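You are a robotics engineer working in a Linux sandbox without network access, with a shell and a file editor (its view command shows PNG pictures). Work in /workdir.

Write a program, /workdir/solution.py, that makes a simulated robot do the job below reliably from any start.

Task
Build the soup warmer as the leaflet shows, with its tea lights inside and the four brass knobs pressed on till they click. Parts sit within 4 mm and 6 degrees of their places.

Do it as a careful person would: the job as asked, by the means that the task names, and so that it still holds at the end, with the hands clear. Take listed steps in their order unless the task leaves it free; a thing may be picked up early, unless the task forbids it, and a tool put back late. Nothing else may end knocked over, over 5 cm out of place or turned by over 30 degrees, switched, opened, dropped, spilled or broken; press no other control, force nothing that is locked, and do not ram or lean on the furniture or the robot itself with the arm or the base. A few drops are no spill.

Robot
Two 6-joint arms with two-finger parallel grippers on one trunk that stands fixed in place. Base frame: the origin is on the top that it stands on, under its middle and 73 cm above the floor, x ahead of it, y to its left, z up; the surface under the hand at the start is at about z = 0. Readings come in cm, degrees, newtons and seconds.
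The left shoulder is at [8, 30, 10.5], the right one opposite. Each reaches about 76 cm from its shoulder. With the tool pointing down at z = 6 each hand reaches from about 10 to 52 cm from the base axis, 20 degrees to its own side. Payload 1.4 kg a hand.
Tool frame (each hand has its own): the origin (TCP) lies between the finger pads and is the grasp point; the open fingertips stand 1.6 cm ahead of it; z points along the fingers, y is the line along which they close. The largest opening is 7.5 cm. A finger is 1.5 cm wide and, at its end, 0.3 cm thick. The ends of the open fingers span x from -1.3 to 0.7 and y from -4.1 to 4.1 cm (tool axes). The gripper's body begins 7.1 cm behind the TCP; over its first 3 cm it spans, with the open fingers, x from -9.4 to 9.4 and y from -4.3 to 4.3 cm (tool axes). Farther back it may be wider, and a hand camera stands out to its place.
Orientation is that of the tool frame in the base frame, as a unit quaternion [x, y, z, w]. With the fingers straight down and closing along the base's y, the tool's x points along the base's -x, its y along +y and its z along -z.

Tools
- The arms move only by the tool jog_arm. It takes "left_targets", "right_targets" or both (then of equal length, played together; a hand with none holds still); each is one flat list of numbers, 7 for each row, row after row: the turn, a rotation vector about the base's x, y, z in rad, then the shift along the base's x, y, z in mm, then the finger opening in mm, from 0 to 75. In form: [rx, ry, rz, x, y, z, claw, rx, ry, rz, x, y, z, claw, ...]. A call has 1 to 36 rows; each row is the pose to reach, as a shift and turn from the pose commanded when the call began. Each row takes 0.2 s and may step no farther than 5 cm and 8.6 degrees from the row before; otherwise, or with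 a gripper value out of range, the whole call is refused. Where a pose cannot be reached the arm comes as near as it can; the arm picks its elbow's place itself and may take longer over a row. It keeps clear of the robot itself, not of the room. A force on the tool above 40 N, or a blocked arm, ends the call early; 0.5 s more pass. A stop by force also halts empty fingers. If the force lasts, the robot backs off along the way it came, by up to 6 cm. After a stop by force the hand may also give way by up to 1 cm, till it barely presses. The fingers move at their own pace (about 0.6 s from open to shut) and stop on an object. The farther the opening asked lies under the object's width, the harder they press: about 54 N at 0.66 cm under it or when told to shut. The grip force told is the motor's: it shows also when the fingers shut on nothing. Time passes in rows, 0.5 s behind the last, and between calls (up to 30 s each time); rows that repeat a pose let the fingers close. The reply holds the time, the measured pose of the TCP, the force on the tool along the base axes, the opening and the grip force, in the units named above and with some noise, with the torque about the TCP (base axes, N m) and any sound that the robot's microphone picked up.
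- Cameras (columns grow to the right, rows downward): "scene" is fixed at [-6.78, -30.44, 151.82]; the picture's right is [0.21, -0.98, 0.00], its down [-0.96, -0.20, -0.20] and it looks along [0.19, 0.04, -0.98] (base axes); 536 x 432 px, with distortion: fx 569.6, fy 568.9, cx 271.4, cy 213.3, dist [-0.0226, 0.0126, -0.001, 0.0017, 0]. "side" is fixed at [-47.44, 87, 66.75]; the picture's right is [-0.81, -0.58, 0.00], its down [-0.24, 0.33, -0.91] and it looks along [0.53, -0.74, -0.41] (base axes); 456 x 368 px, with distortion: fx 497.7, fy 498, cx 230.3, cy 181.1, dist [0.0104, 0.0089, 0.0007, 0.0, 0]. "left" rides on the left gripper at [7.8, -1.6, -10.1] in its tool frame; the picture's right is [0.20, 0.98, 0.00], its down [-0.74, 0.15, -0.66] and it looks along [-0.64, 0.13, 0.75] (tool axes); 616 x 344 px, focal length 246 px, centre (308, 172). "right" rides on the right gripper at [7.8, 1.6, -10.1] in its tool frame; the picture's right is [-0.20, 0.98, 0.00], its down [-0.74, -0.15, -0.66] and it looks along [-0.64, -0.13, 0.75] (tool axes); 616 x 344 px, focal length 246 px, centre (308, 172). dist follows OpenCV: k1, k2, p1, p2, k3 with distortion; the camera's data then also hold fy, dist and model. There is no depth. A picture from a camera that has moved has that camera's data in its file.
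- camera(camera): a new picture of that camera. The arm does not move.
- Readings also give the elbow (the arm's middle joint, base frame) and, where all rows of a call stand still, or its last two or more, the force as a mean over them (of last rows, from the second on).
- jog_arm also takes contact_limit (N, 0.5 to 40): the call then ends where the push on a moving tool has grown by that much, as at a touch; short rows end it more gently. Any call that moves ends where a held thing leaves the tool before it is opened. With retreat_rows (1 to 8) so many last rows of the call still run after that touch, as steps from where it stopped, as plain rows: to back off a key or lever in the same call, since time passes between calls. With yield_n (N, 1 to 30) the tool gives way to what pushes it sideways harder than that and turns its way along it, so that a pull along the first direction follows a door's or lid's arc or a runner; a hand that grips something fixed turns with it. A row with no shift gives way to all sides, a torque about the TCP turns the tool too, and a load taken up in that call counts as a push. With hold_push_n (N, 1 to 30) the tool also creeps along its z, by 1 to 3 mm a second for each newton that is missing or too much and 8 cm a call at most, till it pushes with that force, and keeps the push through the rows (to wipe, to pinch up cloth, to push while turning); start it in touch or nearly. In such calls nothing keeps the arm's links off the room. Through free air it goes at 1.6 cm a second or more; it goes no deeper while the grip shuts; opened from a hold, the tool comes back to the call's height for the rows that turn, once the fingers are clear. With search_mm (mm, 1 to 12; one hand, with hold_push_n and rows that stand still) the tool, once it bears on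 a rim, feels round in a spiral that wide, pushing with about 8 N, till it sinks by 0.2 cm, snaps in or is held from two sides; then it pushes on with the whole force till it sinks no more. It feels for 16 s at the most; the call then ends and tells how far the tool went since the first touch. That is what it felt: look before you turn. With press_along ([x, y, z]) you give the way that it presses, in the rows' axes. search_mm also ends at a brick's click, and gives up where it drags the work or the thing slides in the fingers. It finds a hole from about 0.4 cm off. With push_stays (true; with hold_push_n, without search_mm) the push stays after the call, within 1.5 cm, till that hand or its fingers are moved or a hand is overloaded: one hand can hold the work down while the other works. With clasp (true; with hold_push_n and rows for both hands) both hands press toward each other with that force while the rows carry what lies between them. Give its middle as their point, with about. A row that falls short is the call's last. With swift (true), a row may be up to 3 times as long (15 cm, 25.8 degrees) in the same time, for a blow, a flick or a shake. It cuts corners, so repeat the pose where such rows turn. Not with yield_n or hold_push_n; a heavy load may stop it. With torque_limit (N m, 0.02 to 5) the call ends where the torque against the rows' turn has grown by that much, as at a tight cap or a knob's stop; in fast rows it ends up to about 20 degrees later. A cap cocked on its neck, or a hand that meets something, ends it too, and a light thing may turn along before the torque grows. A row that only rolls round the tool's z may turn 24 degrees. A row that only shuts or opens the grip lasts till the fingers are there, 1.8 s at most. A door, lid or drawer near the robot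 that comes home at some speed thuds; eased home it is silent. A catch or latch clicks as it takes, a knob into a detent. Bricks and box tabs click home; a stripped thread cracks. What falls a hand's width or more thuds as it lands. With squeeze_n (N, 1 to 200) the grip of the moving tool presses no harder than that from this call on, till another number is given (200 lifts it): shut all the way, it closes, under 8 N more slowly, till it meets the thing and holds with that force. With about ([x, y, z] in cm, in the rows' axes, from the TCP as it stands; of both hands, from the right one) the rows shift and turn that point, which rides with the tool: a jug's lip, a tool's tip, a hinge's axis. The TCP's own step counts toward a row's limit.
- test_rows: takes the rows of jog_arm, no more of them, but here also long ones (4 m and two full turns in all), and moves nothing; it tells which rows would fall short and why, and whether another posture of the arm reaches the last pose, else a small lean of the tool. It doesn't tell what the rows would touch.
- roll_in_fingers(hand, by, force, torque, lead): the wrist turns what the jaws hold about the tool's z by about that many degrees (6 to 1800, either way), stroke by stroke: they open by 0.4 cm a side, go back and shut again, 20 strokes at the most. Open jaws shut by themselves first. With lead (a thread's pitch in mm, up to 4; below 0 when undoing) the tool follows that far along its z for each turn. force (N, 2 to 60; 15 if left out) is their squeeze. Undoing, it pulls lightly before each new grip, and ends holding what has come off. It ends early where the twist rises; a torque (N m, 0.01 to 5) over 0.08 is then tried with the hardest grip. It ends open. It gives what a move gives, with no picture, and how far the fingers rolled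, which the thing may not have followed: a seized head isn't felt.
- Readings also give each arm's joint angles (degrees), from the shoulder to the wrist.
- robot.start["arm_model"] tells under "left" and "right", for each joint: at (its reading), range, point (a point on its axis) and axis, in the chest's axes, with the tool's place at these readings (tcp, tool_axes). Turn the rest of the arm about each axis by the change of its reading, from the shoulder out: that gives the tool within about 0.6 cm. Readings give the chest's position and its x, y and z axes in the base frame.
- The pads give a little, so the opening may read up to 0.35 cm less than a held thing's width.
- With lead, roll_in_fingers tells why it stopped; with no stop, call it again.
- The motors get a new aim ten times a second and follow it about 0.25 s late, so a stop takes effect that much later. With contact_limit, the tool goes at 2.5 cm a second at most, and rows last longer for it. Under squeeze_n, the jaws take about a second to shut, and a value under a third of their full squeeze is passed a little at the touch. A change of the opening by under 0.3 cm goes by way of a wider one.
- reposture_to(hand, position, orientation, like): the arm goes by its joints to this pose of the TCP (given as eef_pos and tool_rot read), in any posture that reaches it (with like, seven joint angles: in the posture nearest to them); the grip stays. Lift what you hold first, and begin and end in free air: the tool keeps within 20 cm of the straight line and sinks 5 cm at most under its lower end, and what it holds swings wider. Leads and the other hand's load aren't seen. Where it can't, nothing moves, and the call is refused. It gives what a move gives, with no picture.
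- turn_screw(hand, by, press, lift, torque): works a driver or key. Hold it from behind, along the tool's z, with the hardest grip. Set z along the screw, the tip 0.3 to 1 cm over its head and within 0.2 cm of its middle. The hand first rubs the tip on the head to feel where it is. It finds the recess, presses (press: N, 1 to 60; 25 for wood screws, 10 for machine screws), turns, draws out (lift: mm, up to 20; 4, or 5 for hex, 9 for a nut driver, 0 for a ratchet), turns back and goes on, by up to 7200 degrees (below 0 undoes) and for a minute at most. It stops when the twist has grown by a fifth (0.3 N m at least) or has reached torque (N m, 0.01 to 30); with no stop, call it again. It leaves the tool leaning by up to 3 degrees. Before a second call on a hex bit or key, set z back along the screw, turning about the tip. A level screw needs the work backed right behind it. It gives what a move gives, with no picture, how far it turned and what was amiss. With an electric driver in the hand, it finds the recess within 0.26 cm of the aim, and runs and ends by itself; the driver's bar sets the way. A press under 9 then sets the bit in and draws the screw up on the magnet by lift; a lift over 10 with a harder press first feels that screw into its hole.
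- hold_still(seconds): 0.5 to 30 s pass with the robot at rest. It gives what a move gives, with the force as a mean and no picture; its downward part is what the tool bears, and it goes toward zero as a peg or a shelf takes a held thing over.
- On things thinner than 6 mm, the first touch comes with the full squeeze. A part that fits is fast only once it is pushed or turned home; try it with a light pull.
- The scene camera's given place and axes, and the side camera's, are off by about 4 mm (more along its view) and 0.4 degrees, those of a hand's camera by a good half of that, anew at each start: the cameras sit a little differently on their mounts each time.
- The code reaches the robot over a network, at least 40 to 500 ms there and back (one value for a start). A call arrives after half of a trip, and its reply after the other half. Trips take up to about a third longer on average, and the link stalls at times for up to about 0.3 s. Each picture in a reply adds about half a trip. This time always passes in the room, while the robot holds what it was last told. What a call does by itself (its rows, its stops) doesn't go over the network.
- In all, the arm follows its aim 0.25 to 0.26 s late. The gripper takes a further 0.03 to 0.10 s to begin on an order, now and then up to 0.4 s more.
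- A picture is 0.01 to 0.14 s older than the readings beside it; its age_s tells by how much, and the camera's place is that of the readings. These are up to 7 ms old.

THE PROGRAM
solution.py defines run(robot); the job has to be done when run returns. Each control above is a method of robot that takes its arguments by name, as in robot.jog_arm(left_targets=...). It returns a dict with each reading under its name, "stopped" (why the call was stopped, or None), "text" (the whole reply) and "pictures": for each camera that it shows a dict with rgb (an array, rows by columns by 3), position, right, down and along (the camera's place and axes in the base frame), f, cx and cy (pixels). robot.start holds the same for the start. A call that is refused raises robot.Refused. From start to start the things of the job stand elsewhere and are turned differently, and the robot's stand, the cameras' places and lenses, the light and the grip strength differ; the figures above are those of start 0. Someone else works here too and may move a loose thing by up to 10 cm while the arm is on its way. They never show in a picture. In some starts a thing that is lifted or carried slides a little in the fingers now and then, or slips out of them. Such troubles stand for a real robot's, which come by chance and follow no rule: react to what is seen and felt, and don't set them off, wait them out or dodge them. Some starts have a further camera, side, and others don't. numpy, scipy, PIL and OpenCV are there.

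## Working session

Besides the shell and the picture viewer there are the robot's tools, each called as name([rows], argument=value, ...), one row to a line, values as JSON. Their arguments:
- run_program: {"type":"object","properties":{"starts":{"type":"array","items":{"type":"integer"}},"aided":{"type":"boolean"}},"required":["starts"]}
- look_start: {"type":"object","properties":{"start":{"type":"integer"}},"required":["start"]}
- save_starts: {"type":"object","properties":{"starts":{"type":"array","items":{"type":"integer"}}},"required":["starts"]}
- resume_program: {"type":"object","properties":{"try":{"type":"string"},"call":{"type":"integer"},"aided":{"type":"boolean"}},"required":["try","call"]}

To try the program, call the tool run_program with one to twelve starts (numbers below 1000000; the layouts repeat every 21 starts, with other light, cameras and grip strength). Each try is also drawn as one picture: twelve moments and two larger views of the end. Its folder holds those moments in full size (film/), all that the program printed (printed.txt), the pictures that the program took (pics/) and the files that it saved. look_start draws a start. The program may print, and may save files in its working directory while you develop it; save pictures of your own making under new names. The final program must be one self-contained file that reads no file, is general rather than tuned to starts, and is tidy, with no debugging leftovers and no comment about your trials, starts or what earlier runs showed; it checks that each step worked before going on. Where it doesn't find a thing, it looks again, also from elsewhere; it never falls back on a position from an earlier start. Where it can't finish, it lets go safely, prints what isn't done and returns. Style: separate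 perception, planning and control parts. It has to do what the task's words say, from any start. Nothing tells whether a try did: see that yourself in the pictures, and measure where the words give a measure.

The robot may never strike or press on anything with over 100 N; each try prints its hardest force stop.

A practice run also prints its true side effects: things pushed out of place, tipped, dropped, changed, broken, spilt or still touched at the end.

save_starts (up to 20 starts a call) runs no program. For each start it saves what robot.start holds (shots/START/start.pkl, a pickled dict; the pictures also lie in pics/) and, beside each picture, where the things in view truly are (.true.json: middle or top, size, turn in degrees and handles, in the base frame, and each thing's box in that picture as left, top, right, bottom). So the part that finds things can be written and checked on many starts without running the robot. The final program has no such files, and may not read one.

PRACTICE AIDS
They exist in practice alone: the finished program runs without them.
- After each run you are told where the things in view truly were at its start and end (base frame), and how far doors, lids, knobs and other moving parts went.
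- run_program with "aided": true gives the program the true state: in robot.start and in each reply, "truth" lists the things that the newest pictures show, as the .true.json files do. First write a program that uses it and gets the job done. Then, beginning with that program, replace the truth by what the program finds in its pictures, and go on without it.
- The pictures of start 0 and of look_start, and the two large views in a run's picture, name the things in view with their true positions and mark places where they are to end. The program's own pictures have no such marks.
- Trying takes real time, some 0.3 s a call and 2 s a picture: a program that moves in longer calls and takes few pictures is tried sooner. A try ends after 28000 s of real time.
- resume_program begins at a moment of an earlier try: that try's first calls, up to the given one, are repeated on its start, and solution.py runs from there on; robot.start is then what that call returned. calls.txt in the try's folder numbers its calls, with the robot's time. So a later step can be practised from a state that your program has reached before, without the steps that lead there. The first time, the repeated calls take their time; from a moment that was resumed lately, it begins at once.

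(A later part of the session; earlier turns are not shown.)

```bash
cd /workdir; cat src/10_geometry.py src/20_shapes.py src/25_parts.py
```

```text
"""Builds the soup warmer: cups, tea lights, tiles, grate and knobs, in the leaflet's order."""

import copy
import itertools
import math
import re
from collections import namedtuple
from dataclasses import dataclass

import cv2
import numpy as np
from scipy.linalg import block_diag
from scipy.sparse.csgraph import dijkstra
from scipy.spatial.transform import Rotation

# =====================================================================================
# GEOMETRY: poses are 4 x 4 matrices, lengths are cm, angles are radians
# =====================================================================================

DEG = math.pi / 180
UP = np.array([0.0, 0.0, 1.0])
HANDS = ("left", "right")
CORNERS = list(itertools.product((-1, 1), repeat=2))


def other_hand(hand):
    return HANDS[hand == "left"]


def turn(vector):
    """Rotation matrix of a rotation vector."""
    return cv2.Rodrigues(np.asarray(vector, float))[0]


def turn_vector(rotation):
    """Rotation vector of a rotation matrix."""
    r = rotation
    axis = np.array([r[2, 1] - r[1, 2], r[0, 2] - r[2, 0], r[1, 0] - r[0, 1]]) / 2
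    sine, cosine = math.sqrt(axis @ axis), (r[0, 0] + r[1, 1] + r[2, 2] - 1) / 2
    if cosine < -0.99:
        return Rotation.from_matrix(r).as_rotvec()
    return axis * (math.atan2(sine, cosine) / sine) if sine > 1e-9 else axis


def pose(place=(0, 0, 0), rotation=None, yaw=None):
    out = np.eye(4)
    out[:3, 3] = place
    if rotation is not None:
        out[:3, :3] = rotation
    if yaw is not None:
        out[:3, :3] = turn([0, 0, yaw]) @ out[:3, :3]
    return out


def inverse(frame):
    return pose(-frame[:3, :3].T @ frame[:3, 3], frame[:3, :3].T)


def carry(frame, points):
    """Points given in a frame, expressed in that frame's parent."""
    return np.asarray(points) @ frame[:3, :3].T + frame[:3, 3]


def nudged(frame, step):
    """The frame shifted by step[:3] and turned by step[3:] about its origin, in its parent's axes."""
    return pose(frame[:3, 3] + step[:3], turn(step[3:]) @ frame[:3, :3])


def shifted(frame, shift):
    return pose(frame[:3, 3] + shift, frame[:3, :3])


def gap(start, end):
    """The step for which nudged(start, step) is end."""
    return np.r_[end[:3, 3] - start[:3, 3], turn_vector(end[:3, :3] @ start[:3, :3].T)]


def norm(vector):
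    return float(np.linalg.norm(vector))


def apart(one, other):
    """Distance between two frames as seen from above."""
    return norm(one[:2, 3] - other[:2, 3])


def unit(vectors):
    vectors = np.asarray(vectors, float)
    return vectors / np.maximum(np.linalg.norm(vectors, axis=-1, keepdims=True), 1e-9)


def wrap(angle, period=2 * math.pi):
    return (angle + period / 2) % period - period / 2


def yaw_of(frame):
    return math.atan2(frame[1, 0], frame[0, 0])


def angle_between(a, b):
    return math.acos(max(-1.0, min(1.0, float(np.dot(a, b)))))


def tilt_of(frame):
    """Angle between a frame's z and the vertical."""
    return angle_between(frame[:3, 2], UP)


def pointed(frame, axis):
    """The frame turned about its origin, by the shortest way, until its z lies along axis."""
    pivot = np.cross(frame[:3, 2], axis)
    pivot = unit(pivot) if norm(pivot) > 1e-6 else frame[:3, 0]
    return nudged(frame, np.r_[0, 0, 0, pivot * angle_between(frame[:3, 2], axis)])


def axis_turns(axis, angles):
    """A stack of rotations about the x (0), y (1) or z (2) axis."""
    a, b = (axis + 1) % 3, (axis + 2) % 3
    out = np.zeros((len(angles), 3, 3))
    out[:, axis, axis] = 1
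    out[:, a, a] = out[:, b, b] = np.cos(angles)
    out[:, b, a], out[:, a, b] = np.sin(angles), -np.sin(angles)
    return out


def tool_rotation(heading, pitch):
    """Fingers down, camera looking along heading, fingertips swung that way by pitch."""
    return turn([0, 0, heading]) @ turn([0, -pitch, 0]) @ np.diag([-1.0, 1.0, -1.0])


def circle(count):
    """Unit vectors evenly spread round the z axis."""
    angles = np.arange(count) * 2 * math.pi / count
    return np.c_[np.cos(angles), np.sin(angles), np.zeros(count)]


Mark = namedtuple("Mark", "points outward facing look")   # an outline drawn on a face


def rim(radius, z, side, look, x=0, y=0):
    """A circle on a face that points up (side 1) or down."""
    radial = circle(max(16, round(radius * 42)))
    return Mark(radial * radius + (x, y, z), radial, side * UP, look)


class Shape:
    """A rigid thing made of boxes (low, high, look) and upright drums (x, y, radius, low, high, look).

    A look names the colour cue by which a solid or a mark stands out from what lies round it. Marks show
    on faces that are seen at an angle whose sine is over glance.
    """

    def __init__(self, boxes=(), drums=(), marks=(), spacing=0.3, glance=0.2):
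        boxes = [(np.minimum(a, b), np.maximum(a, b), look) for a, b, look in boxes]
        self.drums, self.marks, self.spacing, self.glance = list(drums), list(marks), spacing, glance
        self.lows, self.highs = (np.array([box[i] for box in boxes], float).reshape(-1, 3) for i in (0, 1))
        self.looks = np.array([solid[-1] for solid in boxes + self.drums])
        parts = [edge for box in boxes for edge in self._box_edges(*box)]
        for x, y, radius, low, high, look in self.drums:
            parts += [self._circle(x, y, radius, z, side, look) for z, side in ((low, -1), (high, 1))]
        self.creases = [np.concatenate(column) for column in zip(*parts)]
        self.low, self.high = self.creases[0].min(0), self.creases[0].max(0)
        self.radius = np.linalg.norm(self.creases[0], axis=1).max()

    def _box_edges(self, low, high, look):
        for along, a, b in ((0, 1, 2), (1, 2, 0), (2, 0, 1)):
            count = max(2, round((high[along] - low[along]) / self.spacing))
            for side_a, side_b in CORNERS:
                points, tangents, face_a, face_b = np.zeros((4, count, 3))
                points[:, along], tangents[:, along] = np.linspace(low[along], high[along], 2 * count + 1)[1::2], 1
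                points[:, a], face_a[:, a] = (high if side_a > 0 else low)[a], side_a
                points[:, b], face_b[:, b] = (high if side_b > 0 else low)[b], side_b
                yield points, tangents, face_a, face_b, np.full(count, look, "U8")

    def _circle(self, x, y, radius, z, side, look):
        radial = circle(max(16, round(2 * math.pi * radius / self.spacing)))
        return (radial * radius + (x, y, z), np.cross(UP, radial), radial, np.tile(side * UP, (len(radial), 1)),
                np.full(len(radial), look, "U8"))

    def distance(self, points):
        """Distance of points from the surface, below zero inside."""
        least = np.full(len(points), np.inf)
        outside = [np.maximum(low - points, points - high) for low, high in zip(self.lows, self.highs)]
        for x, y, radius, low, high, _ in self.drums:
            outside.append(np.c_[np.hypot(points[:, 0] - x, points[:, 1] - y) - radius,
                                 np.maximum(low - points[:, 2], points[:, 2] - high)])
        for beyond in outside:
            worst, beyond = beyond.max(1), np.maximum(beyond, 0)
            least = np.minimum(least, np.where(worst < 0, worst, np.sqrt(np.einsum("ij,ij->i", beyond, beyond))))
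        return least

    def spans(self, eye, rays):
        """For each ray and solid, where along the ray it enters and leaves (enters > leaves on a miss)."""
        rays = np.where(np.abs(rays) < 1e-9, 1e-9, rays)
        enters, leaves = -np.inf, np.inf
        for i in range(3):
            a, b = ((ends[:, i] - eye[i]) / rays[:, i:i + 1] for ends in (self.lows, self.highs))
            enters, leaves = np.maximum(enters, np.minimum(a, b)), np.minimum(leaves, np.maximum(a, b))
        enters, leaves, flat = [enters], [leaves], (rays[:, :2] ** 2).sum(1)
        for x, y, radius, low, high, _ in self.drums:
            offset = np.array([x, y]) - eye[:2]
            middle = rays[:, :2] @ offset / flat
            square = middle ** 2 - (offset @ offset - radius ** 2) / flat
            half = np.where(square > 0, np.sqrt(np.abs(square)), -1e9)
            a, b = (low - eye[2]) / rays[:, 2], (high - eye[2]) / rays[:, 2]
            enters.append(np.maximum(middle - half, np.minimum(a, b))[:, None])
            leaves.append(np.minimum(middle + half, np.maximum(a, b))[:, None])
        return np.hstack(enters), np.hstack(leaves)

    def hides(self, eye, points, slack=0.08):
        """Which points cannot be seen from eye because of this shape."""
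        rays = points - eye
        enters, leaves = self.spans(eye, rays)
        limit = 1 - slack / np.linalg.norm(rays, axis=1, keepdims=True)
        return ((enters < leaves) & (enters > 0) & (enters < limit)).any(1)

    def silhouette(self, eye, pixel_angle):
        points, tangents, face_a, face_b, looks = self.creases
        keep = (((eye - points) * face_a).sum(1) > 0) != (((eye - points) * face_b).sum(1) > 0)
        parts = [(points[keep], tangents[keep], (face_a + face_b)[keep], looks[keep])]
        for x, y, radius, low, high, look in self.drums:
            distance = math.hypot(eye[0] - x, eye[1] - y)
            for side in (-1, 1) if distance > 1.5 * radius else ():
                angle = math.atan2(eye[1] - y, eye[0] - x) + side * math.acos(radius / distance)
                radial = np.array([math.cos(angle), math.sin(angle), 0])
                heights = np.linspace(low, high, max(7, round((high - low) / self.spacing)))[1:-1, None]
                parts.append((radial * radius + (x, y, 0) + heights * UP, np.tile(UP, (len(heights), 1)),
                              np.tile(radial, (len(heights), 1)), np.full(len(heights), look, "U8")))
        points, tangents, outward, looks = (np.concatenate(column) for column in zip(*parts))
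        across = unit(np.cross(tangents, points - eye))
        across *= np.sign((across * outward).sum(1, keepdims=True))
        beside = points + across * 2 * pixel_angle * np.linalg.norm(points - eye, axis=1, keepdims=True)
        enters, leaves = self.spans(eye, beside - eye)
        alike = (looks[:, None] == self.looks[None]) | (enters < 0.98)
        keep = ~((enters < leaves) & (leaves > 0) & alike).any(1) & (looks != "")
        keep[keep] = ~self.hides(eye, points[keep])
        return points[keep], tangents[keep], across[keep], looks[keep]

    def outline(self, eye, pixel_angle):
        """Points on the edges seen from eye, with their tangents, outward directions and looks."""
        parts = [self.silhouette(eye, pixel_angle)]
        for points, outward, facing, look in self.marks:
            if unit(eye - points.mean(0)) @ facing > self.glance:
                parts.append((points, np.cross(facing, outward), outward, np.full(len(points), look, "U8")))
        return [np.concatenate(column) for column in zip(*parts)]


class Lathe(Shape):
    """A convex thing turned about its z axis, given as rings (radius, z)."""

    def __init__(self, rings, look, marks, spacing=0.15):
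        radii, heights = np.transpose(rings)
        super().__init__((), [(0, 0, radii.max(), heights.min(), heights.max(), look)], marks, spacing)
        self.skin = np.vstack([circle(72) * radius + z * UP for radius, z in rings])

    def silhouette(self, eye, pixel_angle):
        seen = carry(inverse(pointed(pose(eye), unit(-eye))), self.skin)
        flat = seen[:, :2] / seen[:, 2:]
        hull = cv2.convexHull((flat * 1000).astype(np.float32), returnPoints=False)[:, 0]
        hull = np.r_[hull, hull[0]]
        run = np.r_[0, np.cumsum(np.linalg.norm(np.diff(flat[hull], axis=0), axis=1))]
        count = round(run[-1] * norm(eye) / self.spacing) if self.looks[0] else 0
        marks = np.arange(count) * run[-1] / max(count, 1)
        points = np.transpose([np.interp(marks, run, column) for column in self.skin[hull].T])
        tangents = unit(np.diff(self.skin[hull], axis=0))[np.searchsorted(run, marks, "right") - 1]
        return points, tangents, unit(points), np.full(count, self.looks[0], "U8")


class Assembly:
    """Solids (shape, frame) that move as one and hide one another; edges of the faint looks are left out."""

    def __init__(self, members, faint):
        self.members, self.faint = members, faint

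    def outline(self, eye, pixel_angle):
        parts = []
        for shape, frame in self.members:
            points, tangents, outward, looks = shape.outline(carry(inverse(frame), eye), pixel_angle)
            points, seen = carry(frame, points), ~np.isin(looks, self.faint)
            for other, place in self.members:
                if place is not frame:
                    seen[seen] = ~other.hides(carry(inverse(place), eye), carry(inverse(place), points[seen]))
            parts.append((points[seen], tangents[seen] @ frame[:3, :3].T, outward[seen] @ frame[:3, :3].T, looks[seen]))
        return [np.concatenate(column) for column in zip(*parts)]


def block(half, centre=(0, 0, 0), look=""):
    return np.subtract(centre, half), np.add(centre, half), look


# =====================================================================================
# THE KIT AND ITS SURROUNDINGS: a part's frame lies at its middle, the base's on the table
# =====================================================================================

PIN_X, PIN_Y, CUP_XS = 10.0, 5.5, (0, -6, 6)
PLATE_TOP, POST_TOP, PIN_TOP, BOARD_TOP = 1.8, 7.8, 9.6, 0.9


def base_shape(grooved):
    boxes = [((-11.43, -6.93, 0.77 if grooved else 0), (11.43, 6.93, 1.66), "dark")]
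    walls = [(-.4, .86, -.4, .86), (-.86, -.4, .35, .86), (-.86, -.4, -.86, -.35), (.35, .86, -.86, -.4),
             (-.86, -.35, -.86, -.4)] if grooved else [(-.86, .86, -.86, .86)]
    for (sx, sy), (x0, x1, y0, y1) in itertools.product(CORNERS, walls):
        boxes.append(((sx * (PIN_X + x0), sy * (PIN_Y + y0), 1.66), (sx * (PIN_X + x1), sy * (PIN_Y + y1), POST_TOP), "dark"))
    pins = [(sx * PIN_X, sy * PIN_Y, 0.39, POST_TOP, 9.51, "brass") for sx, sy in CORNERS]
    return Shape(boxes, pins if grooved else pins + [(x, 0, 2.9, 1.66, 2.25, "") for x in CUP_XS])


def grate_shape():
    boxes = [block((1.3, 1.3, 0.3), (sx * PIN_X, sy * PIN_Y, 0), "iron") for sx, sy in CORNERS]
    boxes += [block((8.7, 0.6, 0.3), (0, y, 0), "iron") for y in (-PIN_Y, PIN_Y)]
    boxes += [block((0.6, 4.2, 0.3), (x, 0, 0), "iron") for x in (-PIN_X, PIN_X)]
    boxes += [block((0.55, 4.9, 0.3), (x, 0, 0), "iron") for x in (-6, -2, 2, 6)]
    return Shape(boxes, marks=[rim(0.5, 0.3, 1, "any", sx * PIN_X, sy * PIN_Y) for sx, sy in CORNERS])


def tile_shape(half, flowers):
    """A white slab with two stripes and a row of six-petalled flowers on either face."""
    tips = circle(12)[[10, 11, 0, 1, 2]]
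    petals, normals = (np.vstack([carry(pose(yaw=i * 60 * DEG), part) for i in range(6)])[:, [0, 2, 1]]
                       for part in (tips * (0.82, 0.39, 0) + (1, 0, 0), unit(tips * (0.39, 0.82, 0))))
    line, marks = np.outer(np.arange(0.5 - half, half, 0.5), (1, 0, 0)), []
    for face in np.array([(0, -1, 0), (0, 1, 0)]):
        marks += [Mark(petals + face / 4 + (x, 0, 0), normals, face, "red") for x in flowers]
        marks += [Mark(line + face / 4 + UP * (2.37 * level + 0.09 * edge), np.tile(edge * UP, (len(line), 1)), face, "stripe")
                  for level, edge in CORNERS]
    return Shape([block((half, 0.25, 2.8), look="white")], marks=marks, spacing=0.25, glance=0.08)


BASE, BASE_HULL, GRATE = base_shape(True), base_shape(False), grate_shape()
CUP = Lathe([(2.4, -0.85), (2.4, 0.85)], "", [rim(2.4, 0.85, 1, "glaze"), rim(2.05, 0.85, 1, "dark")])
LIGHT = Lathe([(1.9, -0.75), (1.9, 0.75)], "", [rim(1.9, 0.75, 1, "iron")])
KNOB = Lathe([(1.04, -0.82), (1.08, 0.33), (0.88, 0.82)], "brass",
             [rim(0.45, -0.82, -1, "dark"), rim(1.04, -0.82, -1, "any"), rim(0.88, 0.82, 1, "any")], 0.12)
PIN = Lathe([(0.39, -0.9), (0.39, 0.78), (0.27, 0.9)], "brass", [], 0.07)
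PIN_UNDER_KNOB = pose((0, 0, -0.65))
LONG_TILE, SHORT_TILE = tile_shape(9.5, (-6.87, -2.29, 2.29, 6.87)), tile_shape(5.0, (-2.22, 2.22))
RACK_PLACES = [(0, 5.4, 9.5), (0, 0, 9.5), (-6.8, -5.8, 5.0), (6.8, -5.8, 5.0)]
RACK = Shape([block((half, 0.25, 2.8), (x, y, 0), "white") for x, y, half in RACK_PLACES], spacing=0.6)
CLIPS = Shape([block((3.5, 0.9, 0.8), (x, y, -2.0)) for x, y, _ in RACK_PLACES], spacing=9)
BOARD = Shape([((-14, -14, 0), (14, 14, BOARD_TOP), "wood")], spacing=0.7)
LEAFLET = Shape([((0, -21, 0), (0.1, 21, 29.7), "white")], spacing=1.0)
LEAFLET_LEAN = turn([0, 30 * DEG, 0])
TRUNK = Shape(drums=[(0, 0, 4.9, 0, 4.5, ""), (0, 0, 3.9, 4.5, 10, "")], spacing=9)
POLE = Shape(drums=[(0, 0, 2.6, 0, 60, ""), (2.2, 0, 8.5, 52, 66, "")], spacing=9)
POLE_FRAME = pose((0, 0, 8), turn([0, -15 * DEG, 0]))
TABLE_LOW, TABLE_HIGH = np.array([-42, -64]), np.array([38, 58])   # from the middle between the boards
KEEP_OUT = Shape([((-90, -99, 0), (90, TABLE_LOW[1], 99), ""), ((-90, TABLE_HIGH[1] + 9, 0), (90, 120, 18), "")], spacing=99)
ARM_FOOT = Shape([((-3.9, -10.6, 0), (4.1, 10.6, 1.0), "")], [(0, 0, 4.0, 0, 7, "")], spacing=9)


def grips(pinches, depth, pitches):
    """Tool poses in a part's frame that put a point of it between the pads, depth ahead of the TCP."""
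    return np.array([pose(pinch, tool_rotation(0, pitch * DEG)) @ pose((-0.2, 0, -depth))
                     for pinch in pinches for pitch in pitches])


@dataclass(eq=False)
class Kind:
    """A sort of part: where it belongs on the base, and how it is held and put there."""

    name: str
    shape: Shape
    seats: list
    grips: np.ndarray
    width: float      # between the pads
    opening: float    # of the fingers as they come down round it
    squeeze: float    # newtons
    gates: tuple      # heights over its seat at which it can catch on what receives it, from the top down
    drop: float = 0   # height over its seat at which it is let go
    lean: float = 0   # by how much its face may lean for each cm that it is over its seat

    @property
    def entry(self):
        return self.gates[0]

    @property
    def hover(self):
        """The height over its seat to which it is carried."""
        return max(self.gates[0] + 1.1, self.gates[-1] + 2)

    @property
    def round(self):
        return isinstance(self.shape, Lathe)

    @property
    def spins(self):
        """The turns about its upright axis that leave it looking the same."""
        count = 24 if self.round else 2
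        return np.array([pose(yaw=2 * math.pi * i / count) for i in range(count)])


PITCHES, ANY_PITCHES = range(-20, 46, 5), range(-60, 61, 5)
TILE_TRAITS = dict(width=0.5, opening=2.2, squeeze=200, gates=(PIN_TOP - PLATE_TOP - 0.1, POST_TOP - PLATE_TOP), lean=0.8 * DEG)
CUPS = Kind("cup", CUP, [pose((x, 0, PLATE_TOP + 0.85)) for x in CUP_XS],
            grips([(0, 0, 0.55)], 1.0, ANY_PITCHES), 4.8, 6.8, 30, (0.45,))
LIGHTS = Kind("tea light", LIGHT, [pose((x, 0, PLATE_TOP + 1.15)) for x in CUP_XS],
              grips([(0, 0, 0.5)], 1.1, ANY_PITCHES), 3.8, 5.8, 25, (1.3,), 0.8)
LONG_TILES = Kind("long tile", LONG_TILE, [pose((0, y, PLATE_TOP + 2.8)) for y in (-PIN_Y, PIN_Y)],
                  grips(itertools.product((-3.8, -5.2), [0], (0.7, 1.5)), 0.5, PITCHES), **TILE_TRAITS)
SHORT_TILES = Kind("short tile", SHORT_TILE, [pose((x, 0, PLATE_TOP + 2.8), yaw=90 * DEG) for x in (-PIN_X, PIN_X)],
                   grips(itertools.product((1.5, 0, -1.5), [0], (0.7, 1.5)), 0.5, range(-20, 56, 5)), **TILE_TRAITS)
GRATES = Kind("grate", GRATE, [pose((0, 0, POST_TOP + 0.3))],
              pose(yaw=90 * DEG) @ grips([(0, 0, 0)], 0.7, PITCHES), 5.1, 6.8, 200, (PIN_TOP - POST_TOP,))
KNOBS = Kind("knob", KNOB, [pose((sx * PIN_X, sy * PIN_Y, POST_TOP + 1.55)) for sx, sy in CORNERS],
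             grips([(0, 0, 0.25), (0, 0, 0.55)], 0.95, ANY_PITCHES), 2.16, 3.8, 200, (1.15,))
TURNING_GRIPS = grips([(0, 0, 0.2), (0, 0, -0.2)], 1.1, range(-180, 180, 5))
BUILD_ORDER = [CUPS, LIGHTS, LONG_TILES, SHORT_TILES, GRATES, KNOBS]


@dataclass(eq=False)
class Thing:
    """A part as last seen."""

    kind: Kind
    frame: np.ndarray
    examined: str = ""   # the hand whose camera has fitted its pose from close by
    lift: float = 0      # how much higher than its frame it seemed to that hand


class World:
    """What is known to be on the table. Solids are pairs (shape, frame)."""

    def __init__(self, feet):
        self.base, self.boards, self.fixtures, self.loose, self.seated = None, [], [], [], {}
        self.middle = np.array([33.0, 21.0, 0.0])   # until the table is seen, the wall is taken to be close by
        self.body = [(TRUNK, pose()), (POLE, POLE_FRAME)] + [(ARM_FOOT, pose(foot)) for foot in feet]

    def seat(self, kind, index):
        """Where a part belongs; a tea light follows its cup."""
        seat = kind.seats[index].copy()
        if kind is LIGHTS:
            seat[:2, 3] = self.seated[CUPS, index][:2, 3]
        return self.base @ seat

    def empty_seats(self, kind):
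        return [index for index in range(len(kind.seats)) if (kind, index) not in self.seated]

    def of_kind(self, kind):
        return [thing for thing in self.loose if thing.kind is kind]

    def built(self):
        return [(kind.shape, self.base @ frame) for (kind, _), frame in self.seated.items()]

    def assembly(self):
        """The base with the parts that sit snugly on it, and the other parts."""
        snug = [(kind.shape, frame) for (kind, _), frame in self.seated.items() if kind not in (CUPS, LIGHTS)]
        others = [solid for solid in self.built() if solid[0] in (CUP, LIGHT)]
        return Assembly([(BASE, pose())] + snug, ("white", "stripe")), others + [(t.kind.shape, t.frame) for t in self.loose]

    def parts(self, without=None):
        return self.built() + [(thing.kind.shape, thing.frame) for thing in self.loose if thing is not without]

    def furnishings(self, without=None):
        return self.fixtures + self.parts(without) + ([] if self.base is None else [(BASE_HULL, self.base)])

    def hiders(self, without=None):
        return self.body + self.furnishings(without)

    def obstacles(self, without=None):
        return self.furnishings(without) + [(BOARD, frame) for frame in self.boards] + [(KEEP_OUT, pose(self.middle))]

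    def on_table(self, points, border):
        local = (points - self.middle)[..., :2]
        return ((local > TABLE_LOW + border) & (local < TABLE_HIGH - border)).all(-1)

    def ground(self, points):
        """Height of the table, a board or the base's plate under points."""
        heights = np.zeros(np.shape(points)[:-1])
        for shape, frame, top in [(BOARD, frame, BOARD_TOP) for frame in self.boards] + [(BASE, self.base, PLATE_TOP)]:
            heights[(abs(carry(inverse(frame), points)[..., :2]) < shape.high[:2]).all(-1)] = top
        return heights
```

```bash
cd /workdir; cat src/30_views.py src/40_survey.py
```

```text
# =====================================================================================
# PERCEPTION: pictures, and shapes fitted to the edges in them
# =====================================================================================

CUES = {
    "dark": lambda r, g, b: -np.log(np.maximum(np.maximum(r, g), b) + 15) / 2,
    "bright": lambda r, g, b: np.log(np.minimum(np.minimum(r, g), b) + 15),
    "grey": lambda r, g, b: 4 * (b - r) / (r + g + b + 30),
    "wood": lambda r, g, b: 2 * (r - b) / (r + g + b + 30),
    "brass": lambda r, g, b: 3 * (g - b) / (r + g + b + 30),
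    "red": lambda r, g, b: 2 * (r - g) / (r + g + b + 30),
}
LOOKS = {"white": ("bright", "grey"), "iron": ("grey", "bright", "dark"), "any": ("dark", "bright"),
         "glaze": ("red", "dark", "bright"), "stripe": ("dark",)}

Fit = namedtuple("Fit", "frame support count doubt information")


def sample(image, pixels):
    pixels = pixels.astype(np.float32)
    return cv2.remap(image, pixels[..., 0], pixels[..., 1], cv2.INTER_CUBIC, borderMode=cv2.BORDER_REPLICATE)


def camera_pose(picture):
    axes = np.transpose([picture["right"], picture["down"], picture["along"]])
    return pose(picture["position"], Rotation.from_matrix(axes).as_matrix())


class View:
    """A picture, the pose it was taken from, and a mask of the pixels that the robot covers."""

    def __init__(self, picture):
        self.colours = cv2.GaussianBlur(picture["rgb"].astype(np.float32), (0, 0), 0.6)
        self.frame = camera_pose(picture)
        self.focal = np.array([picture["f"], picture.get("fy", picture["f"])])
        self.centre = np.array([picture["cx"], picture["cy"]])
        self.distortion = picture.get("dist")
        self.covered = np.zeros(self.colours.shape[:2], np.uint8)
        self.cues = {}

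    @property
    def eye(self):
        return self.frame[:3, 3]

    def cue(self, name):
        if name not in self.cues:
            self.cues[name] = CUES[name](*cv2.split(self.colours))
        return self.cues[name]

    def project(self, points):
        """Pixels of points; those behind the camera land far outside the picture."""
        local = (points - self.eye) @ self.frame[:3, :3]
        flat = np.where(local[..., 2:] > 1, local[..., :2] / np.maximum(local[..., 2:], 1), 9.0)
        if self.distortion is not None:
            k1, k2, p1, p2, k3 = self.distortion
            x, y = flat[..., 0], flat[..., 1]
            r = np.minimum(x * x + y * y, 1.0)
            flat = flat * (1 + r * (k1 + r * (k2 + r * k3)))[..., None] + np.stack(
                [2 * p1 * x * y + p2 * (r + 2 * x * x), p1 * (r + 2 * y * y) + 2 * p2 * x * y], -1)
        return flat * self.focal + self.centre

    def cover(self, points, border):
        """Mask the convex hull of some points."""
        hull = cv2.convexHull(np.round(self.project(points)).astype(np.int32))
        cv2.fillConvexPoly(self.covered, hull, 1)
        cv2.polylines(self.covered, [hull], True, 1, 2 * border)

    def cover_balls(self, centres, radii):
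        depths = (centres - self.eye) @ self.frame[:3, 2]
        for pixel, radius, depth in zip(np.round(self.project(centres)).astype(int).tolist(), radii, depths):
            if depth > 1.5 * radius:
                cv2.circle(self.covered, pixel, round(radius * self.focal[0] / depth), 1, -1)

    def sees(self, points, hiders=()):
        """Which points are in the picture, and behind neither the robot nor a hider (shape, frame)."""
        pixels = np.round(self.project(points)).astype(int)
        seen = ((pixels > 3) & (pixels < np.array(self.covered.shape[::-1]) - 4)).all(1)
        seen[seen] = self.covered[pixels[seen, 1], pixels[seen, 0]] == 0
        for shape, frame in hiders:
            rays, middle = unit(points - self.eye), frame[:3, 3] - self.eye
            near = seen & (middle @ middle - (rays @ middle) ** 2 < shape.radius ** 2)
            if near.any():
                seen[near] = ~shape.hides(carry(inverse(frame), self.eye), carry(inverse(frame), points[near]))
        return seen

    def edges(self, shape, frame, reach, hiders):
        """Seeks the shape's edges within reach pixels of where the frame puts them.

        Gives for each edge point its pixels of travel per step of the frame, how far off
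        the edge was found, and whether it was found at all.
        """
        points, tangents, outward, looks = shape.outline(carry(inverse(frame), self.eye), 1 / self.focal[0])
        points = carry(frame, points)
        keep = self.sees(points, hiders)
        if not keep.any():
            return np.zeros((0, 6)), np.zeros(0), np.zeros(0, bool)
        points, looks, pixels = points[keep], looks[keep], self.project(points[keep])
        travel = (self.project(points[:, None] + np.eye(3) * 1e-3) - pixels[:, None]) * 1e3
        along, out = (np.einsum("ni,nij->nj", way[keep] @ frame[:3, :3].T, travel) for way in (tangents, outward))
        normals = unit(along[:, ::-1] * (-1, 1))
        normals *= np.sign((normals * out).sum(1, keepdims=True))
        steps = np.arange(-reach - 2, reach + 2.1, 0.5)
        lines = pixels[:, None] + steps[:, None] * normals[:, None]
        colours = sample(self.colours, lines)
        sharpness = np.linalg.norm(colours[:, 5:-3] - colours[:, 3:-5], axis=2)
        contrast = np.zeros_like(sharpness)
        for look in set(looks):
            chosen = looks == look
            values = [sample(self.cue(name), lines[chosen]) for name in LOOKS.get(look, [look])]
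            contrast[chosen] = np.max([value[:, 1:-7] - value[:, 7:-1] for value in values], axis=0)
        before, here, after = sharpness[:, :-2], sharpness[:, 1:-1], sharpness[:, 2:]
        merit = np.clip(contrast[:, 1:-1] / 0.25, 0, 1) * np.sqrt(here) * (here >= before) * (here >= after)
        merit *= 1 - 0.4 * (steps[5:-5] / reach) ** 2
        best = np.arange(len(merit)), merit.argmax(1)
        bend = before[best] - 2 * here[best] + after[best] - 1e-6
        offsets = steps[5:-5][best[1]] + 0.5 * np.clip((before[best] - after[best]) / (2 * bend), -0.5, 0.5)
        pull = np.einsum("nij,nj->ni", travel, normals)
        found = (contrast[:, 1:-1][best] > 0.1) & (merit[best] > 1)
        return np.c_[pull, np.cross(points - frame[:3, 3], pull)], offsets, found


def fit(shape, guess, views, spread, reach, hiders=(), axes=None):
    """The shape's pose that best suits the views, each of several views being allowed a small shift of its own.

    Spread says how far off the guess may be along and about the axes of its own or the given frame (cm and degrees).
    """
    axes = guess if axes is None else axes
    local = np.kron(np.eye(2), axes[:3, :3].T)
    local[:3, 3:] = local[:3, :3] @ np.cross(np.eye(3), guess[:3, 3] - axes[:3, 3])
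    prior = block_diag(local / (np.array(spread) * (1, 1, 1, DEG, DEG, DEG))[:, None],
                       np.eye(3 * len(views)) / (0.12 if len(views) > 1 else 0.001))
    frame, shifts = guess, np.zeros((len(views), 3))
    for reach in [r for r in (30, 20, 12, 8, 5, 3, 2, 2) if r <= reach]:
        slopes, offsets, found = zip(*(view.edges(shape, shifted(frame, shift), reach, hiders) for view, shift in zip(views, shifts)))
        slopes = np.hstack([np.vstack(slopes), block_diag(*(part[:, :3] for part in slopes))])
        offsets, found = np.concatenate(offsets), np.concatenate(found)
        drift, step = prior @ np.r_[gap(guess, frame), shifts.ravel()], np.zeros(len(prior))
        for scale in np.geomspace(reach, max(0.4, reach / 5), 6):
            weighted = slopes.T * found / (1 + ((offsets - slopes @ step) / scale) ** 2)
            information = weighted @ slopes
            step = np.linalg.solve(information + prior.T @ prior, weighted @ offsets - prior.T @ drift)
        frame, shifts = nudged(frame, step[:6]), shifts + step[6:].reshape(-1, 3)
    support = np.sum(found / (1 + ((offsets - slopes @ step) / 0.7) ** 4)) / max(len(found), 1)
    doubt = math.sqrt(np.trace(np.linalg.inv(information + prior.T @ prior)[:3, :3]))
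    return Fit(frame, support, len(found), doubt, information[:6, :6])


# =====================================================================================
# PERCEPTION: finding things on a map of the table that is laid out from the pictures
# =====================================================================================

CELL = 0.3
MAP = np.stack(np.meshgrid(np.arange(-6, 66, CELL), np.arange(-80, 80, CELL), [0.0], indexing="ij"), -1)[:, :, 0]

# What marks a round kind out: the weights of log red, green and blue in its cue, five radii from its core
# outward, the cue's fall across its edge, the unevenness that it may have, and its excess over the table.
Sign = namedtuple("Sign", "weights radii fall unevenness excess least")
SIGNS = {CUPS: Sign((1, -1, 0), (1.2, 1.6, 2.0, 2.6, 3.2), 0.25, 2, 0.3, 0.55),
         LIGHTS: Sign((-2.5, 0, 3.5), (0.7, 1.1, 1.5, 1.9, 2.3), 0.15, 0.3, 0, 0.7),
         KNOBS: Sign((0, 1, -1), (0, 0.3, 0.6, 1.3, 1.8), 0.25, 2, 0.3, 0.7)}


def map_distances(place):
    return np.hypot(MAP[..., 0] - place[0], MAP[..., 1] - place[1])


def lay_flat(view, image, heights, hiders=()):
    """A map of an image of the view as if all things lay at these heights, and where on it the view can tell."""
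    points = MAP + UP * np.asarray(heights)[..., None]
    steep = np.linalg.norm((points - view.eye)[..., :2], axis=-1) < 1.5 * (view.eye[2] - points[..., 2])
    seen = np.zeros(MAP.shape[:2], bool)
    seen[steep] = view.sees(points[steep], hiders)
    return sample(image, view.project(points)), seen


def mean_under(values, seen, stencil, share):
    """The mean of the seen values under a stencil at each cell; not-a-number where too few are seen."""
    stencil = stencil.astype(np.float32) / stencil.sum()
    total, weight = (cv2.filter2D(layer, -1, stencil, borderType=cv2.BORDER_CONSTANT) for layer in (values * seen, seen))
    return total / np.where(weight > share, weight, np.nan)


def peaks(scores, least, spacing):
    """The cells at which the scores peak, the highest first."""
    scores, found = np.nan_to_num(scores, nan=-9), []
    while len(found) < 10 and scores.max() > least:
        found.append(np.unravel_index(scores.argmax(), scores.shape))
        scores[map_distances(MAP[found[-1]]) < spacing] = -9
    return found


def seek(views, shape, height, cue, yaws, band, spacing=15):
    """Poses at which the shape's cross-section at a height stands out from a band round it, the best first."""
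    layers = [lay_flat(view, view.cue(cue), height) for view in views]
    seen = sum(layer[1].astype(np.float32) for layer in layers)
    values, seen = sum(layer[0] * layer[1] for layer in layers) / np.maximum(seen, 1), np.minimum(seen, 1)
    reach = math.ceil((shape.radius + band[1]) / CELL)
    points = np.mgrid[-reach:reach + 1, -reach:reach + 1, 0:1][..., 0].transpose(1, 2, 0) * CELL
    level = np.clip(0, shape.low[2] + 0.1, shape.high[2] - 0.1)
    scores = []
    for yaw in yaws:
        distances = shape.distance(carry(pose(UP * level, yaw=-yaw), points.reshape(-1, 3))).reshape(points.shape[:2])
        inside, round_it = distances < CELL / 2, (distances > band[0]) & (distances < band[1])
        scores.append(np.nan_to_num(mean_under(values, seen, inside, 0.6) - mean_under(values, seen, round_it, 0.5), nan=-9))
    best, turns = np.max(scores, 0), np.argmax(scores, 0)
    return [pose(MAP[cell] + UP * (height - level), yaw=yaws[turns[cell]]) for cell in peaks(best, 0.05, spacing)]


def find(views, shape, guesses, hiders=()):
    """The level pose near one of the first guesses at which the shape's edges show best, or None."""
    fits = [fit(shape, guess, views, (1, 1, 0.01, 0.01, 0.01, 3), 5, hiders) for guess in guesses[:3]]
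    fits = [found for found in fits if found.support > 0.55 and found.count > 120]
    return max(fits, key=lambda found: found.support).frame if fits else None


def spot_scores(logs, bare, sign):
    """How much each cell of a map of log colours looks like the middle of a round part.

    Bare marks the cells of the table itself. The score is not-a-number where too little is seen.
    """
    values, rays = logs @ np.float32(sign.weights), []
    for way in circle(12):
        core, inner, edge, beyond, outer = (
            cv2.warpAffine(values, np.c_[np.eye(2), -way[1::-1] * radius / CELL], values.shape[::-1], borderValue=np.nan)
            for radius in sign.radii)
        fall = np.fmax(edge - outer, (inner + edge - beyond - outer) / 2)
        rays.append(np.clip(fall / sign.fall, -0.5, 1) - np.minimum(abs(core - inner) / sign.unevenness, 1))
    count = np.isfinite(rays).sum(0)
    scores = np.nansum(rays, 0) / np.sqrt(12 * np.where(count < 7, np.nan, count))
    if bare.sum() > 300:
        cores = mean_under(np.nan_to_num(values), np.float32(np.isfinite(values)), np.ones((5, 5)), 0.01)
        scores -= np.clip((np.median(values[bare]) + sign.excess - cores) / 0.3, 0, 1)
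    return scores


class Chart:
    """Keeps the world's list of round parts up to date with every picture of the table.

    For each kind it holds the blend of all views' scores and the best score of a close view. Its
    urge says how much each cell is in need of a close view.
    """

    def __init__(self, world):
        self.world, self.rejected, self.lenience = world, [], 0
        self.blends, self.bests = ({kind: np.full(MAP.shape[:2], np.nan) for kind in SIGNS} for _ in range(2))
        self.urge = np.ones(MAP.shape[:2])

    def add(self, view, trust):
        """Blends a view in; trust is its share against what was seen before."""
        world, ground = self.world, self.world.ground(MAP)
        hiders = [solid for solid in world.hiders() if not isinstance(solid[0], Lathe)] + world.built()
        colours, seen = lay_flat(view, view.colours, ground + 1.5, hiders)
        seen &= world.on_table(MAP, 0.5)
        close = (map_distances(view.eye) < 1.2 * view.eye[2]) & (view.eye[2] < 45)
        self.urge *= np.where(cv2.blur(np.float32(seen), (13, 13)) < 0.6, 1, np.where(close, 0.1, 0.85))
        logs = np.where(seen[..., None], np.log(np.maximum(colours, 0) + 15), np.float32(np.nan))
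        for kind, old in self.blends.items():
            if world.empty_seats(kind):
                new = np.where(world.on_table(MAP, 2), spot_scores(logs, seen & (ground == 0), SIGNS[kind]), np.nan)
                self.blends[kind] = np.where(np.isnan(old), new, np.where(np.isnan(new), old, old + trust * (new - old)))
                self.bests[kind] = np.fmax(self.bests[kind], np.where(close, new, np.nan))
        self.list_spots()

    def forget(self, thing):
        """Notes that a part is not at its place any more."""
        self.world.loose = [other for other in self.world.loose if other is not thing]
        if thing.kind.round:
            distances = map_distances(thing.frame[:3, 3])
            self.blends[thing.kind][distances < 1.8] = self.bests[thing.kind][distances < 2.5] = 0
            self.list_spots()

    def reject(self, thing):
        """Notes that a spot turned out to hold no such part; the second time it is given up."""
        self.rejected.append(thing)
        self.forget(thing)

    def miss(self, place):
        """Notes that a part has gone from a place, so that the search for it begins there."""
        self.urge += 5 * np.exp(-(map_distances(place) / 13) ** 2)

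    def blind_spot(self, near):
        """The place that is most in need of a close view, counting those near a point for more."""
        need = self.urge * self.world.on_table(MAP, 2) * np.exp(-map_distances(near) / 60)
        for shape, frame in self.world.hiders():
            under = map_distances(frame[:3, 3]) < shape.radius
            need[under] *= shape.distance(carry(inverse(frame), MAP[under] + UP * 1.5)) > 0.8
        place = MAP.reshape(-1, 3)[cv2.GaussianBlur(need, (0, 0), 4 / CELL).argmax()]
        self.urge[map_distances(place) < 7] *= 0.3
        return place

    def list_spots(self):
        """Lists the likeliest spots of each kind, as many as there are parts still to be found."""
        world = self.world
        world.loose = [thing for thing in world.loose if thing.examined or not thing.kind.round]
        for kind, sign in SIGNS.items():
            for cell in peaks(np.fmax(self.blends[kind], 0.85 * self.bests[kind]), sign.least - self.lenience, 2.5):
                frame = resting(kind, MAP[cell], np.eye(3), world)
                room = min(shape.distance(carry(inverse(other), frame[None, :3, 3]))[0] for shape, other in world.hiders())
                misses = sum(thing.kind is kind and apart(frame, thing.frame) < 2.5 for thing in self.rejected)
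                if room > 0.4 * kind.shape.high[0] and misses < 2 and len(world.of_kind(kind)) < len(world.empty_seats(kind)):
                    world.loose.append(Thing(kind, frame))


def resting(kind, place, attitude, world):
    """The pose of a round part that rests at a place on the table in some attitude."""
    height = world.ground(np.array([place]))[0] - (kind.shape.skin @ attitude[2]).min()
    return pose((place[0], place[1], height), attitude)


def fit_round(thing, views, world):
    """Fits a round part near where it was spotted, trying every way in which it can stand, lean or lie."""
    kind, hiders, place, fits = thing.kind, world.hiders(thing), thing.frame[:3, 3], []
    at_a_step = np.ptp(world.ground(place + circle(12) * (kind.shape.high[0] + 1))) > 0
    for lean, ways in [(0, 1), (22, 6)] + [(180, 1), (90, 8), (158, 4)] * (kind is KNOBS):
        slack, handicap = 0.01 if ways == 1 else 12, 0 if lean % 90 == 0 else 0.04 if at_a_step else 0.15
        for way in circle(ways):
            guess = resting(kind, place, turn(way * lean * DEG), world)
            found = fit(kind.shape, guess, views, (0.7, 0.7, 0.5, slack, slack, 0.01), 20, hiders)
            fits.append((found.support - handicap, found))
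    return max(fits, key=lambda pair: pair[0])[1]


def fit_level(thing, views, world):
    """Fits a tile or the grate, which rests level near where it was seen."""
    shape, hiders = thing.kind.shape, world.hiders(thing)
    rough = fit(shape, thing.frame, views, (1.5, 1.5, 0.01, 0.01, 0.01, 3), 20, hiders)
    return fit(shape, rough.frame, views, (0.3, 0.3, 0.3, 0.3, 0.3, 1), 5, hiders)


def levelled(frame, height):
    return pose((*frame[:2, 3], height), yaw=yaw_of(frame))


def find_base(views):
    """The base's pose as the views show it, or None."""
    guesses = seek(views, BASE_HULL, 1.3, "dark", np.arange(0, 180, 6) * DEG, (0.6, 2))
    return find(views, BASE, [levelled(guess, 0) for guess in guesses])


def find_grate(views):
    return find(views, GRATE, seek(views, GRATE, 2.4, "grey", np.arange(0, 180, 3) * DEG, (0.5, 1.4)))


def find_stock(views, world):
    """Enters the grate, the rack of tiles, the boards under them and the leaflet; tells whether all were found."""
    grate = find_grate(views)
    rack = find(views, RACK, seek(views, RACK, 3.7, "grey", np.arange(-120, -59, 3) * DEG, (1.7, 2.5)))
    if grate is None or rack is None:
        for frame, side in ((grate, -1), (rack, 1)):
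            world.middle = world.middle if frame is None else np.array([frame[0, 3] - 6, frame[1, 3] + side * 30.5, 0])
        return False
    world.loose.append(Thing(GRATES, grate))
    world.loose += [Thing(LONG_TILES if half > 7 else SHORT_TILES, rack @ pose((x, y, 0))) for x, y, half in RACK_PLACES]
    world.boards = [fit(BOARD, pose((frame[0, 3] - 6, frame[1, 3], 0)), views, (0.5, 0.5, 0.01, 0.01, 0.01, 1), 3).frame
                    for frame in (grate, rack)]
    world.middle = (world.boards[0][:3, 3] + world.boards[1][:3, 3]) / 2
    world.fixtures = [(CLIPS, rack), (LEAFLET, pose(world.middle + (15.5, 0, 0), LEAFLET_LEAN))]
    return True


def refit_board(board, views, world):
    found = fit(BOARD, board, views, (0.3, 0.3, 0.05, 0.01, 0.01, 0.3), 12, world.hiders())
    return levelled(found.frame, 0) if found.support > 0.5 and found.count > 25 else board


def refit_base(view, world, hiders):
    """The base's pose as one close view shows it past some more hiders, or None if the view belies it."""
    (assembly, others), spread = world.assembly(), np.array([1, 1, 0.7, 1, 1, 2])
    found = fit(assembly, world.base, [view], 0.3 * spread, 8, others + hiders)
    if found.support < 0.55 and found.count > 20:
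        found = max(found, fit(assembly, world.base, [view], spread, 20, others + hiders), key=lambda each: each.support)
        if found.support < 0.4:
            return None
    if found.doubt < 0.12:
        world.base = levelled(found.frame, 0)
    return found.frame


def seat_on_pin(view, base, seat, knob):
    """A knob's seat in the base's frame, centred on its pin if the view shows the pin's top past the knob."""
    found = fit(PIN, base @ seat @ PIN_UNDER_KNOB, [view], (0.2, 0.2, 0.02, 0.01, 0.01, 0.01), 8,
                [(GRATE, base @ GRATES.seats[0]), (KNOB, knob)])
    if found.support < 0.5 or found.count < 25:
        return seat
    return pose((*(inverse(base) @ found.frame)[:2, 3], seat[2, 3]), seat[:3, :3])


def fit_held(shape, held, view, tool, world):
    """A held part's pose in the tool's frame, allowing that it may have slid or swung between the pads."""
    hiders, pinch = [(BASE, world.base)], tool @ pose((0, 0, 0.4))
    fits = [(0.05, fit(shape, tool @ held, [view], (0.12, 0.05, 0.12, 0.6, 1.5, 0.6), 5, hiders, pinch))]
    for swing in (0,) if isinstance(shape, Lathe) else (0, -8, 8):
        guess = pinch @ pose(rotation=turn([0, swing * DEG, 0])) @ inverse(pinch) @ tool @ held
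        fits.append((-abs(swing) / 100, fit(shape, guess, [view], (0.4, 0.05, 0.5, 0.6, 5, 0.6), 12, hiders, pinch)))
    return inverse(tool) @ max(fits, key=lambda pair: pair[1].count * (pair[0] + pair[1].support - 0.3))[1].frame


def shows_seated(view, world, kind, seat):
    """Whether a view shows a part of this kind at a seat, which is given in the base's frame."""
    base = refit_base(view, world, [(kind.shape, world.base @ seat)])
    if base is None:
        return False
    found = fit(kind.shape, base @ seat, [view], (0.2, 0.2, 0.2, 3, 3, 0.01 if kind.round else 1), 8,
                [(BASE, base)] + [solid for solid in world.built() if not isinstance(solid[0], Lathe)])
    error = gap(base @ seat, found.frame)
    return found.support > 0.5 and found.count > (40 if kind.round else 120) and (
        norm(error[:3]) < 0.3 and norm(error[3:]) < 4.5 * DEG)


def foot_heights(kind, frame):
    """How high the corners of a part are over its seat, given its pose in the seat's frame."""
    return carry(frame, [kind.shape.high * (x, y, 0) * (not kind.round) for x, y in CORNERS])[:, 2]
```

```bash
cd /workdir; cat tr.sh; cat t_kn.py; ./tr.sh 023_start19 440 602 170 | cut -c1-170 | head -120
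```

```text
#!/bin/bash
# tr.sh run [from to width] : trace without fits and plain replies
grep -v -E '^\[[0-9]+ [0-9]+s\]    (f[0-9]+ |\. over|\| \{\} \[.stops so far[^]]*N.\] |\| \{.squeeze_n)' runs/$1/trace.txt | awk -v a=${2:-0} -v b=${3:-99999} '{n=substr($1,2)+0; if (n>=a && n<=b) { if ($0 ~ /out of reach, appr/) {if (!o) {sub(/.*row [0-9]+: /,"     REACH " n " "); sub(/\).*/,""); print}; o=1} else {o=0; print}}}' | sed -E 's/ [0-9]+s\]/]/; s/tea light/tl/g; s/ +/ /g; s/\[ /[/g' | cut -c1-${4:-150}
exec(open('show.py').read().split("if __name__")[0])
def rows(run,kind='KNOB',name='brass corner knob'):
    L=load(run); out=[]
    for i,f in enumerate(L['fits']):
        if f['shape']!='BASE' or not f['hiders'] or f['hiders'][-1][0]!=kind or L['fits'][i-1]['shape']!=kind or L['fits'][i-1]['axes'] is None or L['fits'][i-1]['n']!=f['n']: continue
        T=L['calls'][f['n']-1][2].get('truth',[]); b=[t for t in T if t['name']=='warmer base']; k=[t for t in T if t['name']==name]
        if not b or not k: continue
        B=f['F'][0]; K=f['hiders'][-1][1]; Bt=pose(b[0]['centre'][:2]+[0],yaw=b[0]['yaw']*DEG); Bt=min(Bt@GRATES.spins,key=lambda F:norm(gap(B,F)[3:]))
        seen=(inverse(B)@K)[:3,3]; true=min((carry(inverse(Bt),np.array(t['centre'])) for t in k),key=lambda p:norm(p-seen))
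        eye=carry(inverse(B),f['views'][0][1][:3,3]); u=unit((seen-eye)*(1,1,0)); R=np.array([u,np.cross(UP,u),UP])
        out.append((f['n'],f['views'][0][0][1],i,seen,true,R,tilt_of(B)/DEG,B[2,3],unit(seen-eye)))
    return L,out
if sys.argv[0].endswith('t_kn.py'):
  for run in sys.argv[1:]:
    L,out=rows(run); G=[]
    for r in out:
        if r[3][2]>11.2 or r[3][2]<10.2: continue
        if G and r[0]-G[-1][-1][0]<24: G[-1].append(r)
        else: G.append([r])
    for g in G:
        e=np.array([r[5]@(r[3]-r[4]) for r in g])*10; print(run,g[0][0],g[0][1],len(g),'pin',g[0][3][:2].round(0),'err along,lat,up',e.mean(0).round(1),'sd',e.std(0).round(1),'ray z',g[0][8][2].round(2))
[443] . in [0.2 0.6 53.4 -0. -0.2 0.1] 5.3 5.35
[445] . in [0.4 0.4 39.3 0.4 -0. 0.1] 3.8 3.93
[448] . in [1.1 0.5 -1.1 0.4 0. 0. ] -0.15 -0.1
[450] confirm short tile 0 right
[454] -> truth [32.8, -8.2, 4.6] y-16.0 T0 SEATED
[454] examine short tile[31.3 -21.8 3.7]T0 left
[463] -> truth [32.0, -22.8, 3.7] y-92.0 T0 short tile[31.8 -22.3 3.7]T0l-0.16
[463] pick left short tile[31.8 -22.3 3.7]T0l c5.7 ->1 [37.9 11.7 4.6]T0 pitch45
[471] seat 1
[489] . in [3.8 -0.9 81.9 -0.5 -2.3 -0.2] 7.0 8.39
[508] . in [-0.3 0.1 81.7 -0.1 -1.6 0.1] 7.0 8.31
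[521] . in [2.8 -0.9 82.4 -0.7 -2.7 0. ] 7.0 8.48
[533] . in [-1.1 0.1 82.7 0. -1.7 -0.1] 7.0 8.42
[548] . in [0.9 -0.3 83.1 -0.2 -2.3 -0.2] 7.0 8.5
[561] . in [-1.7 0.3 82.8 -0.2 -2.2 0.1] 7.0 8.47
[577] . in [0.4 -0.3 82.6 -0.4 -3.6 0.1] 7.0 8.57
[588] . in [-3.4 0.5 83.2 -0.3 -2.2 0.3] 7.0 8.51
[599] . in [-3.3 1. 83. -0.4 -2.2 -0.2] 7.0 8.49
[600] TROUBLE a short tile does not go into its seat
[600] -> truth [39.4, 10.8, 11.5] y-18.0 T13 NOT
[600] recover
[601] set_down
[601] Traceback (most recent call last):
```

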